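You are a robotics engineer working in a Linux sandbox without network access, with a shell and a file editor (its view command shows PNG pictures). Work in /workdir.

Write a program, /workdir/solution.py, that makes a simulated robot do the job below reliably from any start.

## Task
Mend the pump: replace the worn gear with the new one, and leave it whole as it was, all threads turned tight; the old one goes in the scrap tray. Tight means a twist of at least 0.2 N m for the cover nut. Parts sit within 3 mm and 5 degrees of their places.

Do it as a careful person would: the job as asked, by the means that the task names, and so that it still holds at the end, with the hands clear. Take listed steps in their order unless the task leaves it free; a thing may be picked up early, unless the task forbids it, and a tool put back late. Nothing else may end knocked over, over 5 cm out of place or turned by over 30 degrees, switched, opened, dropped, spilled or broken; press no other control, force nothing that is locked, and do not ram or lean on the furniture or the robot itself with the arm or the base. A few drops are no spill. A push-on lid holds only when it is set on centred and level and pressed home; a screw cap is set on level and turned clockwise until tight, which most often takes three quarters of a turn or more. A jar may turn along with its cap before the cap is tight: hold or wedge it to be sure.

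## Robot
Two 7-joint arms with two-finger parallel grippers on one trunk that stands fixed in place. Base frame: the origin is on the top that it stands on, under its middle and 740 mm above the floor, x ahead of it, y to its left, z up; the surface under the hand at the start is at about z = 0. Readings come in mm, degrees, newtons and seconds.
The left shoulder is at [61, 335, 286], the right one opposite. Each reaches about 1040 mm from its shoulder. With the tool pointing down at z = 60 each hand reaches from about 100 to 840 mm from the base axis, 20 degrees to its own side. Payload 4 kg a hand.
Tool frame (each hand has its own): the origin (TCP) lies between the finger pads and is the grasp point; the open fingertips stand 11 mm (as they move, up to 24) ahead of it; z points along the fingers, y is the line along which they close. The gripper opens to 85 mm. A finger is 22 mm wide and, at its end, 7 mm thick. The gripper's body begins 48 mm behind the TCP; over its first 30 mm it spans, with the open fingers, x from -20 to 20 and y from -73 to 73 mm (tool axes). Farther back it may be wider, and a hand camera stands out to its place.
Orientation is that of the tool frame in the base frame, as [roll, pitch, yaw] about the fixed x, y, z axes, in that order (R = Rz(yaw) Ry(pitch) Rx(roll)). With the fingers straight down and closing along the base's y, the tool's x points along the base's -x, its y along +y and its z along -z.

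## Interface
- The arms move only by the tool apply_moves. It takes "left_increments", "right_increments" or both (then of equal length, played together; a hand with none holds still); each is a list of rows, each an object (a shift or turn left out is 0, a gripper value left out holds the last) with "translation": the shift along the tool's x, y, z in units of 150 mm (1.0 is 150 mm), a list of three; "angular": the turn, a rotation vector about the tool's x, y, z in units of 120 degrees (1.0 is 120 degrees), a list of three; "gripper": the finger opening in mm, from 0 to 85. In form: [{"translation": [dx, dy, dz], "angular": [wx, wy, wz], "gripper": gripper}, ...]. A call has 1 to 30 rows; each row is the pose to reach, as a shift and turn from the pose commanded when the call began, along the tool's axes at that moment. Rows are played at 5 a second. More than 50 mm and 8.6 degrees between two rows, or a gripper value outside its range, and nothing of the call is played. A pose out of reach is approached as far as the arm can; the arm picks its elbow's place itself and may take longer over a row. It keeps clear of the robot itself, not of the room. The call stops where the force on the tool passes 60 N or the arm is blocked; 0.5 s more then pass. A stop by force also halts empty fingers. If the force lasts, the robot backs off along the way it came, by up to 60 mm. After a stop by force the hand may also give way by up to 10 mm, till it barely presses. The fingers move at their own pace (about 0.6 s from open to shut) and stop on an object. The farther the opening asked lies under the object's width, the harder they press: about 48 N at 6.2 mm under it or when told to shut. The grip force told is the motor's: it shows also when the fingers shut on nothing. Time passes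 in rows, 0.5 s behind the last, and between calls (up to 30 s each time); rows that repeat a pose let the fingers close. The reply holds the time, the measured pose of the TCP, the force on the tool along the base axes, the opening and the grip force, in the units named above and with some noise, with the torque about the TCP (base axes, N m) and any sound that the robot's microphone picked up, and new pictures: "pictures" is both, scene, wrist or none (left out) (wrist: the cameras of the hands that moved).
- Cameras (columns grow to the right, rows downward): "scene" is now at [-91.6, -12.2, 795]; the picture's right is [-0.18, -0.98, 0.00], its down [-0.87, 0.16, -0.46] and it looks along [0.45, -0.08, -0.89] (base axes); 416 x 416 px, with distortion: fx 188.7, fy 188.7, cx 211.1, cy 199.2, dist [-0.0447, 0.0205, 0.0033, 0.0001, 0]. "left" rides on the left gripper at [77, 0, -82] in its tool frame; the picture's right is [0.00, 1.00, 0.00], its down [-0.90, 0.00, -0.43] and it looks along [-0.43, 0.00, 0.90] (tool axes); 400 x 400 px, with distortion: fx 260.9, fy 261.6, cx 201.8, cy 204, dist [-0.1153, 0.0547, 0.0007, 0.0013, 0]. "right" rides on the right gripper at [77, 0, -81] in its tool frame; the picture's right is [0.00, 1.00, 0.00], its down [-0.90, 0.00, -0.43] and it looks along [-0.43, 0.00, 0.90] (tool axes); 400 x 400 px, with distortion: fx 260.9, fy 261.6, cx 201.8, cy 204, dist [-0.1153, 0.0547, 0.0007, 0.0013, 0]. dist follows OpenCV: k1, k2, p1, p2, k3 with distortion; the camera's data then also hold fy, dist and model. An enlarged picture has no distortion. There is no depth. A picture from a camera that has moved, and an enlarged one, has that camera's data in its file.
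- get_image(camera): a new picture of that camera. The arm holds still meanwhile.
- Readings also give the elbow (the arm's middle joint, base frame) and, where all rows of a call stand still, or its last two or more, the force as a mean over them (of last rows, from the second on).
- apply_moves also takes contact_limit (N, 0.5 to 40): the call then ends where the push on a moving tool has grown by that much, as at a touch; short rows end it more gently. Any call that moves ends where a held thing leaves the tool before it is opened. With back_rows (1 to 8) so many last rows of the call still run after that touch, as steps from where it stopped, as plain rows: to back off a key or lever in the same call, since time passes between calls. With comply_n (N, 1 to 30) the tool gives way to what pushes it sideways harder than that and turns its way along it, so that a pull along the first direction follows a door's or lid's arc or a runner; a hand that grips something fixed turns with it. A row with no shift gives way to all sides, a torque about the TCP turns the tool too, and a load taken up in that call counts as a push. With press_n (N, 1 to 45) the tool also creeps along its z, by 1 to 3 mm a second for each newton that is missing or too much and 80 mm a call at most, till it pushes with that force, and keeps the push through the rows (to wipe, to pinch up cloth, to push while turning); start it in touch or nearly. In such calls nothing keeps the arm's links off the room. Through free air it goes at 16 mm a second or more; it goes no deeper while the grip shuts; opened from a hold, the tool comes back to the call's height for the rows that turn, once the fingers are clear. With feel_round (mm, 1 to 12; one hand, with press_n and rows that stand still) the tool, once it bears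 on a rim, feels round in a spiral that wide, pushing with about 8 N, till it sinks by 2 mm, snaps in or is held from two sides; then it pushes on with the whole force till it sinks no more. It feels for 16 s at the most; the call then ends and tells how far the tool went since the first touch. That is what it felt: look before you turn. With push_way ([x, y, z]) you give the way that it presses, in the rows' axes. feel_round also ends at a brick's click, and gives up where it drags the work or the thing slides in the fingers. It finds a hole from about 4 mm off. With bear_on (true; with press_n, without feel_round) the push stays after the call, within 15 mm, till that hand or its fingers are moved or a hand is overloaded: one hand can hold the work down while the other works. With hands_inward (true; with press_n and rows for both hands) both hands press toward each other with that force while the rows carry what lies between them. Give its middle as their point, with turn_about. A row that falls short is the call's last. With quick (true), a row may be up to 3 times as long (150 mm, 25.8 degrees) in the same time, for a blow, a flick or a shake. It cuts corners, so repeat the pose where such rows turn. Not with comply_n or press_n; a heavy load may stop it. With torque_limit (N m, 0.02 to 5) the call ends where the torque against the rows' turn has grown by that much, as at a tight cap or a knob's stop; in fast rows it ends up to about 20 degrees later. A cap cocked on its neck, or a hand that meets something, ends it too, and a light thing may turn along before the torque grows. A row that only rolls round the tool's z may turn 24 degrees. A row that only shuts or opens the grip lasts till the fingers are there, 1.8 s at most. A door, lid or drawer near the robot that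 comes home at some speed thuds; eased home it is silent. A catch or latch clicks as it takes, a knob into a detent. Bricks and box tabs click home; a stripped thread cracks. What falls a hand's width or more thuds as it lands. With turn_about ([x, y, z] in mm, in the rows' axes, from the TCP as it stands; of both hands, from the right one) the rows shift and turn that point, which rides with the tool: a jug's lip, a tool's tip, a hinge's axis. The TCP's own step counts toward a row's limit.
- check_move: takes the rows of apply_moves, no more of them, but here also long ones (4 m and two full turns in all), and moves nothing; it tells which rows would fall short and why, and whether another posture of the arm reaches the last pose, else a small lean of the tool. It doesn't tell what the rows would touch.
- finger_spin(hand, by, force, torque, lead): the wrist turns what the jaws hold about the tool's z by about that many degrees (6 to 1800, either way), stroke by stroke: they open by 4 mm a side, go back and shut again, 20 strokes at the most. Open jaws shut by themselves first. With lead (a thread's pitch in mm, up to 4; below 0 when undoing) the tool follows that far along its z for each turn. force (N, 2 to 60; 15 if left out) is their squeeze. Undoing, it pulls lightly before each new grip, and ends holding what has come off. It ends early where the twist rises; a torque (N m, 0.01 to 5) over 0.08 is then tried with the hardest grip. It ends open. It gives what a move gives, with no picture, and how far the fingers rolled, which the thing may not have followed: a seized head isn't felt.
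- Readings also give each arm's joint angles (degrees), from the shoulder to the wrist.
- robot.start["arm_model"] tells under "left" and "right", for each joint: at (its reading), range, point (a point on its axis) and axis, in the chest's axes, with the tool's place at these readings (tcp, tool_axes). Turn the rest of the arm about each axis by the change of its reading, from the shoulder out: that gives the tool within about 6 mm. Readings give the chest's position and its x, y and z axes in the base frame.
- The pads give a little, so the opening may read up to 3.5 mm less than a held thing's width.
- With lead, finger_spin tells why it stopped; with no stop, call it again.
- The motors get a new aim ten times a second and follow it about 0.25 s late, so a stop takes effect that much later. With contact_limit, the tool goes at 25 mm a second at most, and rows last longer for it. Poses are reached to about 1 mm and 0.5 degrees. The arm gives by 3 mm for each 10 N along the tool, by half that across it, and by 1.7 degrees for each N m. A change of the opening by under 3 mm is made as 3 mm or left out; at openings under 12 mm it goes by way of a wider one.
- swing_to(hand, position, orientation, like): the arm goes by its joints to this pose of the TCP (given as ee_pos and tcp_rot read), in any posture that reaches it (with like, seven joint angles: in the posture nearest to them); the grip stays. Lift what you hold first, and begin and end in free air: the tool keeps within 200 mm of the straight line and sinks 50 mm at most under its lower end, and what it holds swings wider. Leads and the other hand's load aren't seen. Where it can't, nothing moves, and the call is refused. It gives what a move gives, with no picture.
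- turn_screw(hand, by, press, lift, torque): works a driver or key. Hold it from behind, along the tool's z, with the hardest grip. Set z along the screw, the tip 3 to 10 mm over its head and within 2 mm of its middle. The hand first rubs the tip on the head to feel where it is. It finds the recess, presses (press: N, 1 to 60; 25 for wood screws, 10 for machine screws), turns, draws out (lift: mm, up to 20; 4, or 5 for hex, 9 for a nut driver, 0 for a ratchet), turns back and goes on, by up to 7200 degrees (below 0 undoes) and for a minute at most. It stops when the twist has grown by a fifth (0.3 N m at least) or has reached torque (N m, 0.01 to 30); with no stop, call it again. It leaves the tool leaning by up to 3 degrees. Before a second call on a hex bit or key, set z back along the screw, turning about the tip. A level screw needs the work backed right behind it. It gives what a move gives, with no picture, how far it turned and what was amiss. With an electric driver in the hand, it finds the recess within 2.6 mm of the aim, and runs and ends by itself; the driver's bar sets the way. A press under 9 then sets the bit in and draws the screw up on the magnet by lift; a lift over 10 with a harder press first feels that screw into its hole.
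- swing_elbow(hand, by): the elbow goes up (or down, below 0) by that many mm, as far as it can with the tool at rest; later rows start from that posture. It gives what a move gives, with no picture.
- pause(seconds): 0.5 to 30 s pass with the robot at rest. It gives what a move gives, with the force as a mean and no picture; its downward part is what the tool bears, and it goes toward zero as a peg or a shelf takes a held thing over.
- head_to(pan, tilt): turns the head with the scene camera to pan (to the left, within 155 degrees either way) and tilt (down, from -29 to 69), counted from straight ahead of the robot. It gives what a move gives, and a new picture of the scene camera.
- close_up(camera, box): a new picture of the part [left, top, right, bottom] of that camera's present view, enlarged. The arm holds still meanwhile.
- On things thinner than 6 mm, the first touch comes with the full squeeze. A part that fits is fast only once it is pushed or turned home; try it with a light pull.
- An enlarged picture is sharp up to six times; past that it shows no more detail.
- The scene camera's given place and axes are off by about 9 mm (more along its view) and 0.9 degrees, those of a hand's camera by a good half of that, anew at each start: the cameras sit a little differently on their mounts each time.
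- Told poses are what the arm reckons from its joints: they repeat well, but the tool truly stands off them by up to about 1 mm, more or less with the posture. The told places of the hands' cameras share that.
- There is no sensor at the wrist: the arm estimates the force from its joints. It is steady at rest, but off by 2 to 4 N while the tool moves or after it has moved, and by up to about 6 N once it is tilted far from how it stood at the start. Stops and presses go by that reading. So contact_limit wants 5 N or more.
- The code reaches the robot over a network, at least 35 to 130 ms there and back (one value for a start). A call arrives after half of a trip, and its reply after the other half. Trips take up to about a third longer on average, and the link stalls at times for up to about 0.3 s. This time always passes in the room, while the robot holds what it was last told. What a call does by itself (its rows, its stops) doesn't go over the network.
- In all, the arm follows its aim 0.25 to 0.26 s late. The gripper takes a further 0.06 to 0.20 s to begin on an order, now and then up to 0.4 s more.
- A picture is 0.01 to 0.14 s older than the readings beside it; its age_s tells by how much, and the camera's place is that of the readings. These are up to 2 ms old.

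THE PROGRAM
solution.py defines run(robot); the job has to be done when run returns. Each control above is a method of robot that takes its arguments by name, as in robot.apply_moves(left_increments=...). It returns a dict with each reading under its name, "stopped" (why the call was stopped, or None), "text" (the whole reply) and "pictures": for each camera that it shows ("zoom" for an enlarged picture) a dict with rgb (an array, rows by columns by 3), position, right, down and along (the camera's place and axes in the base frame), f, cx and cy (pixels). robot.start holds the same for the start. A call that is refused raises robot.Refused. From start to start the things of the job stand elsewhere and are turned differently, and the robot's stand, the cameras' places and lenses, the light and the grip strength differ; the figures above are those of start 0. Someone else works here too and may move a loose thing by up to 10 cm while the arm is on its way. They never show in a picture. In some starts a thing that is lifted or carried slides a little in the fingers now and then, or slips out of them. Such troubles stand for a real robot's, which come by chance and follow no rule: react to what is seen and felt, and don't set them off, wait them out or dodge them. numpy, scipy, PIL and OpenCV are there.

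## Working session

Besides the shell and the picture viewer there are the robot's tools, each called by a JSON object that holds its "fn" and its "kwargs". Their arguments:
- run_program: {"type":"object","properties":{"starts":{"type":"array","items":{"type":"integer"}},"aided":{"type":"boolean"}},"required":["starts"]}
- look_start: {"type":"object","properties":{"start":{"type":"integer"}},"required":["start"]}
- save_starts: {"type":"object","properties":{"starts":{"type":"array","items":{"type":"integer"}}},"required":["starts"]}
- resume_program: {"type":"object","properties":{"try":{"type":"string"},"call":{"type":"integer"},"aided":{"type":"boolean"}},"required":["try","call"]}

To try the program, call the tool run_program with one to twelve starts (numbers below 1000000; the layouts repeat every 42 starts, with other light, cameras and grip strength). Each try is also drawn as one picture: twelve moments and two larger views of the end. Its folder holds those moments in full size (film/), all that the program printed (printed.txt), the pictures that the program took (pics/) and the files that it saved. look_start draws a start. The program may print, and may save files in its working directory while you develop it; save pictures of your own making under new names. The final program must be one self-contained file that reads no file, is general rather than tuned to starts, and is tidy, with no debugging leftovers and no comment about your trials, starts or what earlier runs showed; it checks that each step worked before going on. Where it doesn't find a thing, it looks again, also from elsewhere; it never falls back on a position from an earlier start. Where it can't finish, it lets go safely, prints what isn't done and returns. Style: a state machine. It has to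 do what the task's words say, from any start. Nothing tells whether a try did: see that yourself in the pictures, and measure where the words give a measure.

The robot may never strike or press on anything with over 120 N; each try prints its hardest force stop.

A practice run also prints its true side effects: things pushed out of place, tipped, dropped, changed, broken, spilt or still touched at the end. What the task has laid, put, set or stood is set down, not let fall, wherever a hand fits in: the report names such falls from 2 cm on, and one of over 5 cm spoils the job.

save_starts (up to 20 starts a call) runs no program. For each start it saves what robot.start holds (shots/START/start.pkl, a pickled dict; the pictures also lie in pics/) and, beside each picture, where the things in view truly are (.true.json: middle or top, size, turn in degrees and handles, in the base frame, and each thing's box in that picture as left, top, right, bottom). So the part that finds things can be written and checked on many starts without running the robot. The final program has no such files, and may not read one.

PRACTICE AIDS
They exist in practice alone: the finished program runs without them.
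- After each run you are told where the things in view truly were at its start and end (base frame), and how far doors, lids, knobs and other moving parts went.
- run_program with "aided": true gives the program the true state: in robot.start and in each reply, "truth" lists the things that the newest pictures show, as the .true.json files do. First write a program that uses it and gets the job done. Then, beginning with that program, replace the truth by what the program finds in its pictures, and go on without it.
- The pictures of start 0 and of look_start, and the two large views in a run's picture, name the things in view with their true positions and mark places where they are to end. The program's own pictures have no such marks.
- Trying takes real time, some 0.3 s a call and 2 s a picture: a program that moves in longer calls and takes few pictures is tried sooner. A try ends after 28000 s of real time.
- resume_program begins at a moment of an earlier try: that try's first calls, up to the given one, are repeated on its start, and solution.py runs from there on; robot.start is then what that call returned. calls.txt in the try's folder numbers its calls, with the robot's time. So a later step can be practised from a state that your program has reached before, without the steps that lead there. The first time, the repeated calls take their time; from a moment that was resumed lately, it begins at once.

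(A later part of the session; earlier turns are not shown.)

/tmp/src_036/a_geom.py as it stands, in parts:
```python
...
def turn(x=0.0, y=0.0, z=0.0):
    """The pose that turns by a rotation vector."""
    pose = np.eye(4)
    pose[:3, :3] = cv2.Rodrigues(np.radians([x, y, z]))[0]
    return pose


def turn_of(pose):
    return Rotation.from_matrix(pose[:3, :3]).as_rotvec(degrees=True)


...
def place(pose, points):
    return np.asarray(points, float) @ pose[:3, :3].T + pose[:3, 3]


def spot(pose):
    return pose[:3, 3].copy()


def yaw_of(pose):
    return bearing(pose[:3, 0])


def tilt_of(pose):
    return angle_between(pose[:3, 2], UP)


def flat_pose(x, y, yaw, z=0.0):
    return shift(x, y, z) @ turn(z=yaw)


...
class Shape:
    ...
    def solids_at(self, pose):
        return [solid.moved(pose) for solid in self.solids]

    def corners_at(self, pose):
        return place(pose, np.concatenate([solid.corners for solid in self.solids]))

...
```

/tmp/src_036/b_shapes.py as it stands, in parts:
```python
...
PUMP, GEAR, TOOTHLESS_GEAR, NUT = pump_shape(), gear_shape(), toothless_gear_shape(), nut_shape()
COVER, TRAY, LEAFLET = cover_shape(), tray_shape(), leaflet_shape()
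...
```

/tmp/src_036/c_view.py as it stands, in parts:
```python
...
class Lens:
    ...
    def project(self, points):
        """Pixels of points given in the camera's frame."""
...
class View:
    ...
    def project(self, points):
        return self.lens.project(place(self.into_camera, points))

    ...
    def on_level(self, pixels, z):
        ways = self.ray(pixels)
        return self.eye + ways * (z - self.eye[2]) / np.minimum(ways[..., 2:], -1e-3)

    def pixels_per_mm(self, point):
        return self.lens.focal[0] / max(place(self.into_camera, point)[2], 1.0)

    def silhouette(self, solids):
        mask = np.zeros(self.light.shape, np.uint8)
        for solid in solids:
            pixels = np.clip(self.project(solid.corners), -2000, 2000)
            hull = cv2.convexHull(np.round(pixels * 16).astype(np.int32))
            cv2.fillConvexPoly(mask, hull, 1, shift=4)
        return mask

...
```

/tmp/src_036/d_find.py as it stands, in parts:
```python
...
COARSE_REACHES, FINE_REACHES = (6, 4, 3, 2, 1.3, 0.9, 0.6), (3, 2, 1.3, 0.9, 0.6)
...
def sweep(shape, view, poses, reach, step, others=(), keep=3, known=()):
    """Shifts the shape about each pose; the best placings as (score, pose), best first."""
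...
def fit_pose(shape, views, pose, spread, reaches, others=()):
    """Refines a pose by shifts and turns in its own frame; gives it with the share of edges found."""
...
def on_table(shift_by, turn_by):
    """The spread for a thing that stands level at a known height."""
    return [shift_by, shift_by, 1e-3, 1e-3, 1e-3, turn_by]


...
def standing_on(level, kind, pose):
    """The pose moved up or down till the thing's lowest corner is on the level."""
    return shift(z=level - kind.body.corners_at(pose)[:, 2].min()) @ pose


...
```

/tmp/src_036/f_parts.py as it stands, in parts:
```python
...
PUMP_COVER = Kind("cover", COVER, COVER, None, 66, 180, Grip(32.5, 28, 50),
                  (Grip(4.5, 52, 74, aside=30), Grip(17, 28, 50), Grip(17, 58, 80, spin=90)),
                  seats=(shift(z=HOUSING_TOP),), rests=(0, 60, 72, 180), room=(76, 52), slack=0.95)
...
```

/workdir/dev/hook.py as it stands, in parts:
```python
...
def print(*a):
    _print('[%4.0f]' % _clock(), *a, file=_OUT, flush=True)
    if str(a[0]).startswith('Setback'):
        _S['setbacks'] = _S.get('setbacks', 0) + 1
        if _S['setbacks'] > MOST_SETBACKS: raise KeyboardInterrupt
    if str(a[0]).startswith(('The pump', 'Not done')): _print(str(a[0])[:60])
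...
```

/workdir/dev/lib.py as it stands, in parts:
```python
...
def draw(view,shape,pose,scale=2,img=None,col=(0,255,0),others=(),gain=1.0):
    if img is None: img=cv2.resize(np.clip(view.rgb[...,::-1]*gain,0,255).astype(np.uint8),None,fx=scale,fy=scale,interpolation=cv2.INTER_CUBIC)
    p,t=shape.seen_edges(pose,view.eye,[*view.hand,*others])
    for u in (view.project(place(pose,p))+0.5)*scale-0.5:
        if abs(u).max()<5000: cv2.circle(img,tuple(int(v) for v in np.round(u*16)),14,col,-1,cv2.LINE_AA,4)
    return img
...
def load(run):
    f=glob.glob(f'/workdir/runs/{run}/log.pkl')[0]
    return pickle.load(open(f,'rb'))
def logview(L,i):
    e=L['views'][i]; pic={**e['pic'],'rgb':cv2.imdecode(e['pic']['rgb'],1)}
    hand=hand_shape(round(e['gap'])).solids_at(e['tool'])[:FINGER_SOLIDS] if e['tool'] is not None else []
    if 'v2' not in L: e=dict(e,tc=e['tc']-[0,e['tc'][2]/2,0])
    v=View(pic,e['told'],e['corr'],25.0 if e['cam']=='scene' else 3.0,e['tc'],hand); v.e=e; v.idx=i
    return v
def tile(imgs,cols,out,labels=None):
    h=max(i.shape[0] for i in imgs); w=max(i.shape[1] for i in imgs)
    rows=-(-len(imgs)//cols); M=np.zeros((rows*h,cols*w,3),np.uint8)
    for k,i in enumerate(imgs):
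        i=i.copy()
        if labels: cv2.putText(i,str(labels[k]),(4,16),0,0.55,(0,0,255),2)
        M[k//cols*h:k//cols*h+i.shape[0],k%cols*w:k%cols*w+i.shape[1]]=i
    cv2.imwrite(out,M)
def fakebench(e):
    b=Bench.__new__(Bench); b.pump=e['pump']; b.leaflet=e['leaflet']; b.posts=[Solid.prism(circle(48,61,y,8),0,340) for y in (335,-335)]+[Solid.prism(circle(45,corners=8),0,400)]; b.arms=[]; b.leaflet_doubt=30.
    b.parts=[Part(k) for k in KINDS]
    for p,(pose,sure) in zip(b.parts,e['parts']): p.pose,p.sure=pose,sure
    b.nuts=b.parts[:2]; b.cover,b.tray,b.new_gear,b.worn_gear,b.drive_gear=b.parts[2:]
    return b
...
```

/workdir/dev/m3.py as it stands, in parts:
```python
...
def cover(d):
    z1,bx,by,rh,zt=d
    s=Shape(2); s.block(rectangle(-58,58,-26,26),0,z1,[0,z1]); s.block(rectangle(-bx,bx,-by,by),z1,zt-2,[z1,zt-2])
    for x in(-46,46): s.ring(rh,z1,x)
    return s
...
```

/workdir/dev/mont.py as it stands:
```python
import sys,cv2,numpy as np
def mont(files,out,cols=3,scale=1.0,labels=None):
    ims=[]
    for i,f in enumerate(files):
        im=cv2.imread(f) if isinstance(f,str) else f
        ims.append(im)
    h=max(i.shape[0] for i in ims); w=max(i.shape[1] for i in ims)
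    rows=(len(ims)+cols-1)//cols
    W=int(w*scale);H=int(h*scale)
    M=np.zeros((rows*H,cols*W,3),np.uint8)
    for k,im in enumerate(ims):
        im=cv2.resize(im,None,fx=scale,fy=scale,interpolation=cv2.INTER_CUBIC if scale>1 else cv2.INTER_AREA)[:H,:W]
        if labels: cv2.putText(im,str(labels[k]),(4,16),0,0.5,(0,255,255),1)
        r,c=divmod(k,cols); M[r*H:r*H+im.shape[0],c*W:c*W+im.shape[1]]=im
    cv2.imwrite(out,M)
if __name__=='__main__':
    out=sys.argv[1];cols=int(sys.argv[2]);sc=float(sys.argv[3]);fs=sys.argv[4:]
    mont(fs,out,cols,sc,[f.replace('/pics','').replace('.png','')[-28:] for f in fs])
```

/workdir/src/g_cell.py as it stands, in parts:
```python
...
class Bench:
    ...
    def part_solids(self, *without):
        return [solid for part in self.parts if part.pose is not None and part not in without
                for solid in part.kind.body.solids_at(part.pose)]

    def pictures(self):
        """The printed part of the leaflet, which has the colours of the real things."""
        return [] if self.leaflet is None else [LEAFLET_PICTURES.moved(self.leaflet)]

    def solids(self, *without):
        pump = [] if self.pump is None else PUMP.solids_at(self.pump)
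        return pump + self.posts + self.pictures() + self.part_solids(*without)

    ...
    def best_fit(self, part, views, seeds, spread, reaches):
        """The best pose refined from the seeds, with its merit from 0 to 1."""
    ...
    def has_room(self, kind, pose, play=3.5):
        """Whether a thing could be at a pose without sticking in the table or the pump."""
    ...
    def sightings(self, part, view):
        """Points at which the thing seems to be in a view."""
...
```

View /tmp/a.png

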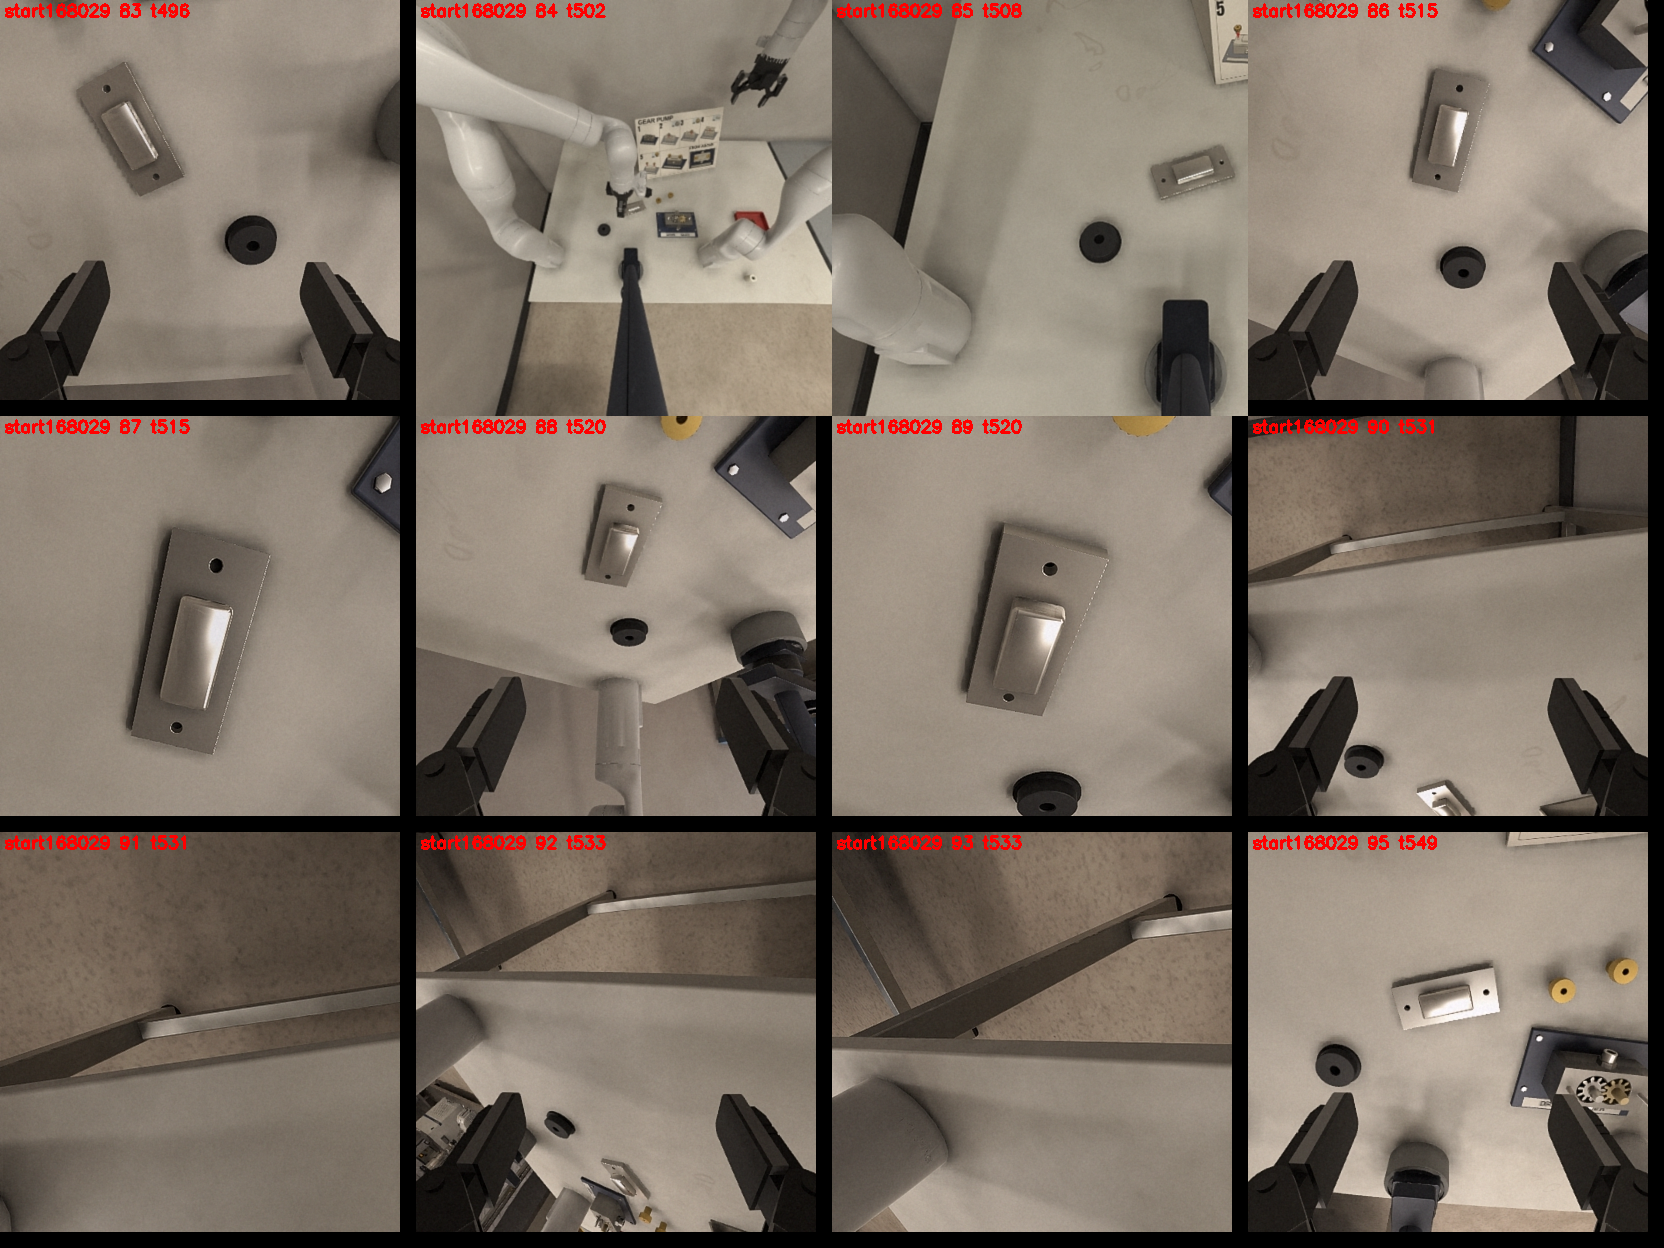

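```bash
cd /workdir && sed -n 20,80p dev/lib.py | cut -c1-200; ls dev | tr '\n' ' '
```

```text
    """items: list of (view, f) with f(numbers)->(shape,pose)"""
    start=np.array(start,float); spread=np.array(spread,float); n=start.copy()
    for reach in reaches:
        S=[];M=[];W=[]
        for view,f in items:
            s,pose=f(n); pts,tan=s.seen_edges(pose,view.eye,view.hand)
            px,ac=view.crossings(place(pose,pts),tan@pose[:3,:3].T); ins=view.lens.shows(px,4)
            ppm=view.pixels_per_mm(place(pose,pts).mean(0)); rp=max(2.0,reach*ppm)
            miss,st=view.nearest_edges(px,ac,rp); cols=[]
            for e in np.eye(len(n)):
                for h in(1e-4,-1e-4,1e-6):
                    s2,p2=f(n+h*e)
                    if s2 is s: q=pts
                    else: q=s2.seen_edges(p2,view.eye,view.hand)[0] if (len(s2.points)!=len(s.points) or not np.array_equal(s2.points,s.points) or str(s2.barrels)!=str(s.barrels)) else pts
                    if len(q)==len(pts): break
                cols.append(((view.project(place(p2,q))-px)*ac).sum(1)/h if len(q)==len(pts) else 0*miss)
            S.append(np.stack(cols,1)/rp);M.append(miss/rp);W.append(st*ins)
        S,M,W=map(np.concatenate,(S,M,W)); step=np.zeros(len(n))
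        for w in(1,.5,.25,.25):
            t=W/(1+((M-S@step)/w)**2)**2
            H=(S.T*t)@S+np.diag(spread**-2.); step=np.linalg.solve(H,(S.T*t)@M+(start-n)/spread**2)
        n+=step
    return n

def mkview(pic,corr=None,tc=None,hand=()):
    return View(pic,told_pose(pic),np.eye(4) if corr is None else corr,3.0,table_colour_in(pic['rgb']) if tc is None else tc,hand)
def truth_of(s):
    th={}
    for c in ['scene','left','right']:
        for t in json.load(open(f'/workdir/shots/{s}/pics/000_{c}.true.json'))['things']:
            if 'centre' in t: th[t['name']]=t
    return th

KINDS=[COVER_NUT,COVER_NUT,PUMP_COVER,SCRAP_TRAY,NEW_GEAR,WORN_GEAR,DRIVE_GEAR]
def load(run):
    f=glob.glob(f'/workdir/runs/{run}/log.pkl')[0]
    return pickle.load(open(f,'rb'))
def logview(L,i):
    e=L['views'][i]; pic={**e['pic'],'rgb':cv2.imdecode(e['pic']['rgb'],1)}
    hand=hand_shape(round(e['gap'])).solids_at(e['tool'])[:FINGER_SOLIDS] if e['tool'] is not None else []
    if 'v2' not in L: e=dict(e,tc=e['tc']-[0,e['tc'][2]/2,0])
    v=View(pic,e['told'],e['corr'],25.0 if e['cam']=='scene' else 3.0,e['tc'],hand); v.e=e; v.idx=i
    return v
def tile(imgs,cols,out,labels=None):
    h=max(i.shape[0] for i in imgs); w=max(i.shape[1] for i in imgs)
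    rows=-(-len(imgs)//cols); M=np.zeros((rows*h,cols*w,3),np.uint8)
    for k,i in enumerate(imgs):
        i=i.copy()
        if labels: cv2.putText(i,str(labels[k]),(4,16),0,0.55,(0,0,255),2)
        M[k//cols*h:k//cols*h+i.shape[0],k%cols*w:k%cols*w+i.shape[1]]=i
    cv2.imwrite(out,M)
def fakebench(e):
    b=Bench.__new__(Bench); b.pump=e['pump']; b.leaflet=e['leaflet']; b.posts=[Solid.prism(circle(48,61,y,8),0,340) for y in (335,-335)]+[Solid.prism(circle(45,corners=8),0,400)]; b.arms=[]; b.leaflet
    b.parts=[Part(k) for k in KINDS]
    for p,(pose,sure) in zip(b.parts,e['parts']): p.pose,p.sure=pose,sure
    b.nuts=b.parts[:2]; b.cover,b.tray,b.new_gear,b.worn_gear,b.drive_gear=b.parts[2:]
    return b
def terr(kind,pose,truth):
    T=[t for t in truth or [] if t['name']=={'cover':'pump cover'}.get(kind.name,kind.name) and 'centre' in t]
    if not T or pose is None: return 'no truth'
    c=place(pose,[0,0,{'cover':11,'cover nut':13.5,'scrap tray':15}.get(kind.name,21.5)]); t=min(T,key=lambda t:norm(c-t['centre']))
base.py build.sh cal0.pkl cal1.pkl cal1t.pkl drops.py fake.py fs.sh hook.py kin.py lib.py listing.py m.png m1.py m2.py m3.py mont.py mot.py proof.py show.py ss.sh strip.py sub.py survey.py t1.py t10.py t11.py t12.py t13.py t14.py t15.py t16.py t17.py t18.py t19.py t2.py t20.py t21.py t22.py t23.py t3.py t4.py t40.py t41.py t5.py t6.py t7.py t8.py t9.py v.py x_nut.py 
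```

```bash
cd /workdir && cat > dev/t42.py <<'EOF'
exec(open('/workdir/dev/lib.py').read())
L=load('038_start168029'); V={i:logview(L,i) for i in (83,85,87,89,91,93)}
b=fakebench(V[87].e); b.cover.sure=False; print('stale',spot(b.cover.pose))
true=flat_pose(286,-12,-71)
print('from truth',b.best_fit(b.cover,[V[87],V[89]],[true],[4,4,3,6,6,10],COARSE_REACHES)[1])
for f in L['fits']:
    if f[1] in([87,89],[91,93]): print(f[1],len(f[2]),'%.2f'%f[4][1],f[4][0] is not None and (spot(f[4][0]),round(yaw_of(f[4][0])),round(tilt_of(f[4][0]))),[(spot(s).round().tolist(),round(yaw_of(s)),round(tilt_of(s))) for s in f[2]][:6])
for i in (83,85):
    v=V[i]; bb=fakebench(v.e); bb.cover.sure=False
    print(i,'sightings',bb.sightings(bb.cover,v))
    known=bb.solids(bb.cover,*(o for o in bb.parts if not o.sure and o is not bb.tray))+LEAFLET.solids_at(bb.leaflet)
    middle=v.on_level(v.lens.size*[0.5,0.4],0); reach=min(0.7*v.lens.size[0]/v.pixels_per_mm(middle),300); step=max(4,reach/45)
    poses=[flat_pose(*middle[:2],yaw)@standing_on(0,PUMP_COVER,turn(x=r)) for yaw in range(0,180,6) for r in (0,180)]
    print('  middle',middle,'reach',reach,'step',step)
    for s,p in sweep(COVER,v,poses,reach,step,keep=5,known=known): print('   %.3f'%s,spot(p),round(yaw_of(p)),round(tilt_of(p)))
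    print('   at truth',[round(s,3) for s,_ in sweep(COVER,v,[true],12,step,keep=1,known=known)])
for i in (87,89):
    print(i,[(round(s,3),spot(p).round().tolist(),round(yaw_of(p))) for s,p in sweep(COVER,V[i],[flat_pose(290.8,-25.5,y) for y in range(0,180,4)],45,3,keep=4)],'at truth',[round(s,3) for s,_ in sweep(COVER,V[i],[true],3,3,keep=1)])
tile([draw(V[i],COVER,true,1.5) for i in (83,87,89)],3,'/tmp/a.png')
EOF
python dev/t42.py
```

```text
stale [215.1  -28.35   0.  ]
from truth 0.0
[87, 89] 0 0.00 False []
[87, 89] 0 0.00 False []
[87, 89] 6 0.27 (array([295.96,  -6.41,   0.04]), 123, 2) [([288.0, -10.0, 0.0], 108, 0), ([297.0, -7.0, 0.0], 96, 0), ([297.0, -7.0, 0.0], 124, 0), ([288.0, -13.0, 22.0], 108, 180), ([297.0, -10.0, 22.0], 96, 180), ([279.0, -19.0, 22.0], 124, 180)]
[87, 89] 12 0.44 (array([291.61, -14.88,  23.28]), 110, 179) [([295.0, -9.0, 10.0], -72, 22), ([299.0, -9.0, 18.0], -72, 44), ([303.0, -9.0, 24.0], -72, 66), ([311.0, 7.0, 26.0], -72, 88), ([307.0, -5.0, 28.0], -72, 110), ([299.0, -9.0, 25.0], -72, 132)]
[91, 93] 0 0.00 False []
[91, 93] 0 0.00 False []
[91, 93] 6 0.21 (array([228.96, 372.41,   1.98]), 0, 9) [([298.0, 403.0, 0.0], 0, 0), ([229.0, 373.0, 0.0], 0, 0), ([241.0, 376.0, 0.0], 176, 0), ([232.0, 376.0, 22.0], 0, 180), ([226.0, 379.0, 22.0], 176, 180), ([235.0, 379.0, 22.0], 176, 180)]
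[91, 93] 12 0.46 (array([318.6 , 420.33,  21.5 ]), 0, 63) [([243.0, 443.0, 10.0], -168, 22), ([319.0, 411.0, 18.0], 0, 44), ([319.0, 423.0, 24.0], 0, 66), ([283.0, 431.0, 26.0], 0, 88), ([291.0, 407.0, 28.0], -176, 110), ([319.0, 407.0, 25.0], -176, 132)]
[91, 93] 8 0.52 (array([319.92, 420.85,  22.65]), 0, 65) [([319.0, 421.0, 20.0], 0, 75), ([319.0, 419.0, 15.0], 0, 51), ([317.0, 420.0, 18.0], 0, 63), ([320.0, 420.0, 18.0], 0, 63), ([319.0, 421.0, 28.0], 0, 75), ([319.0, 419.0, 23.0], 0, 51)]
[91, 93] 8 0.57 (array([320.14, 421.16,  22.85]), 0, 62) [([320.0, 422.0, 21.0], 0, 77), ([320.0, 419.0, 16.0], 0, 53), ([319.0, 421.0, 19.0], 0, 66), ([321.0, 421.0, 19.0], 0, 65), ([320.0, 422.0, 29.0], 0, 77), ([320.0, 419.0, 24.0], 0, 53)]
[91, 93] 1 0.61 (array([320.28, 413.1 ,  27.15]), 0, 118) [([320.0, 413.0, 27.0], 0, 118)]
83 sightings []
  middle [225.6   22.94   0.  ] reach 281.24817050514866 step 6.249959344558859
   0.101 [ 31.85 -20.81  22.  ] 60 180
   0.100 [63.1  60.44  0.  ] 156 0
   0.096 [44.35 66.69  0.  ] 162 0
   0.093 [75.6  54.19 22.  ] 156 180
   0.092 [81.85 -2.06  0.  ] 78 0
   at truth [np.float64(0.011)]
85 sightings [array([290.84, -25.47,  13.37]), array([270.84, 414.53,   8.63])]
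  middle [297.51 201.2    0.  ] reach 300 step 6.666666666666667
   0.407 [290.84 -25.47   0.  ] 108 0
   0.357 [277.51 -25.47  22.  ] 108 180
   0.279 [290.84 -18.8    0.  ] 126 0
   0.238 [290.84 -32.13   0.  ] 90 0
   0.228 [284.17 -18.8   22.  ] 126 180
   at truth [np.float64(0.364)]
87 [(np.float64(0.448), [288.0, -10.0, 0.0], 108), (np.float64(0.228), [297.0, -8.0, 0.0], 96), (np.float64(0.215), [297.0, -8.0, 0.0], 124), (np.float64(0.13), [288.0, 16.0, 0.0], 84)] at truth [np.float64(0.472)]
89 [(np.float64(0.438), [288.0, -10.0, 0.0], 108), (np.float64(0.166), [285.0, -14.0, 0.0], 124), (np.float64(0.159), [288.0, -10.0, 0.0], 92), (np.float64(0.131), [294.0, -10.0, 0.0], 128)] at truth [np.float64(0.451)]
```

View /tmp/a.png

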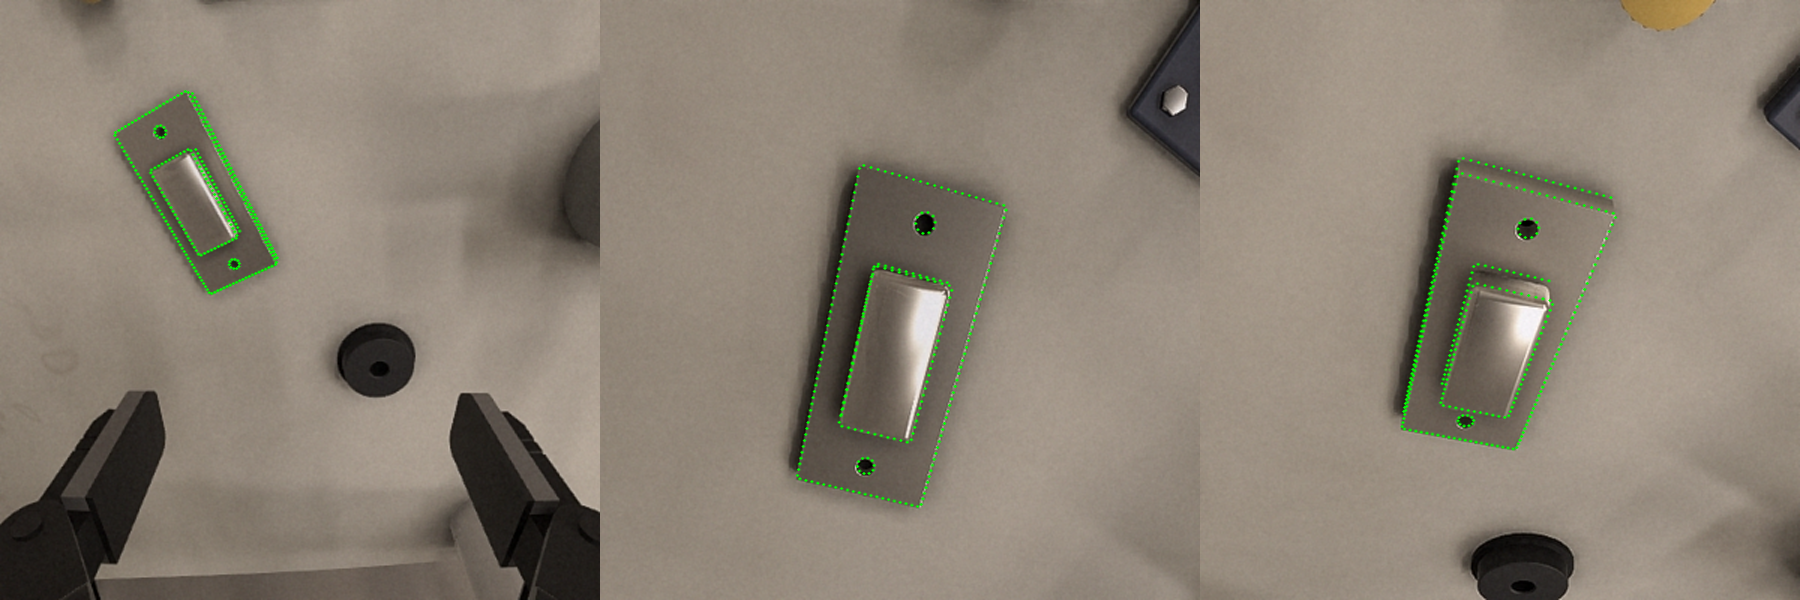

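```bash
cd /workdir && cat > dev/t43.py <<'EOF'
exec(open('/workdir/dev/lib.py').read())
L=load('038_start168029'); V={i:logview(L,i) for i in (83,85,87,89,91,93)}
b=fakebench(V[87].e); b.cover.sure=False; true=flat_pose(286,-12,-71)
p,s=fit_pose(COVER,[V[87],V[89]],true,[4,4,3,6,6,10],np.maximum(COARSE_REACHES,.95),b.solids(b.cover)); print(spot(p),yaw_of(p),tilt_of(p),s,'room',b.has_room(PUMP_COVER,p),'lowest',COVER.corners_at(p)[:,2].min())
print('corr',spot(V[87].e['corr']),turn_of(V[87].e['corr']))
for i in (87,89):
    p,s=fit_pose(COVER,[V[i]],true,on_table(3,6),np.maximum(COARSE_REACHES,.95)); print(i,spot(p),yaw_of(p),s,'eye',V[i].eye)
p,s=fit_pose(COVER,[V[87],V[89]],true,on_table(3,6),np.maximum(COARSE_REACHES,.95)); print('both on table',spot(p),s)
v=V[83]; bb=fakebench(v.e); px=v.project(np.array([286,-12,10.])).astype(int)
for name,ss in dict(pump=PUMP.solids_at(bb.pump),posts=bb.posts,pictures=bb.pictures(),leaflet=LEAFLET.solids_at(bb.leaflet),parts=bb.part_solids(bb.cover)).items():
    for k,s in enumerate(ss):
        if v.silhouette([s])[px[1],px[0]]: print('masked by',name,k,'depths',place(v.into_camera,s.corners)[:,2].round())
EOF
python dev/t43.py
```

```text
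[285.43 -10.17  -2.52] -70.89539063502401 1.806126986458272 0.8214696645736694 room False lowest -4.371171044652899
corr [-2.45 -1.6   4.95] [ 0.18  0.11 -0.46]
87 [286.   -11.26   0.  ] -71.08104024557787 0.8422779440879822 eye [311.35 -53.55 275.54]
89 [286.16 -11.21   0.  ] -70.96342619968917 0.7353691458702087 eye [ 381.75 -159.16  223.19]
both on table [286.07 -11.23   0.  ] 0.7856008410453796
masked by pictures 0 depths [ 205.  228.   19.   34.   57. -152.]
masked by leaflet 0 depths [ 234.  261.   19.   63.   90. -152.]
```

```bash
cd /workdir; wc -l src/*.py; ls dev; ls runs | tail -20
```

```text
   222 src/a_geom.py
   132 src/b_shapes.py
   198 src/c_view.py
   267 src/d_find.py
   266 src/e_arm.py
   154 src/f_parts.py
   649 src/g_cell.py
   342 src/h_job.py
  2230 total
base.py
build.sh
cal0.pkl
cal1.pkl
cal1t.pkl
drops.py
fake.py
fs.sh
hook.py
kin.py
lib.py
listing.py
m.png
m1.py
m2.py
m3.py
mont.py
mot.py
proof.py
show.py
ss.sh
strip.py
sub.py
survey.py
t1.py
t10.py
t11.py
t12.py
t13.py
t14.py
t15.py
t16.py
t17.py
t18.py
t19.py
t2.py
t20.py
t21.py
t22.py
t23.py
t3.py
t4.py
t40.py
t41.py
t42.py
t43.py
t5.py
t6.py
t7.py
t8.py
t9.py
v.py
x_nut.py
036_start462022
036_start546010
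036_start630029
036_start672023
036_start714026
036_start798003
036_start84029
036_start966035
038_start168029
038_start210029
038_start294029
038_start378010
038_start420010
038_start42029
038_start504022
038_start546010
038_start588030
038_start630029
038_start756029
038_start840010
```

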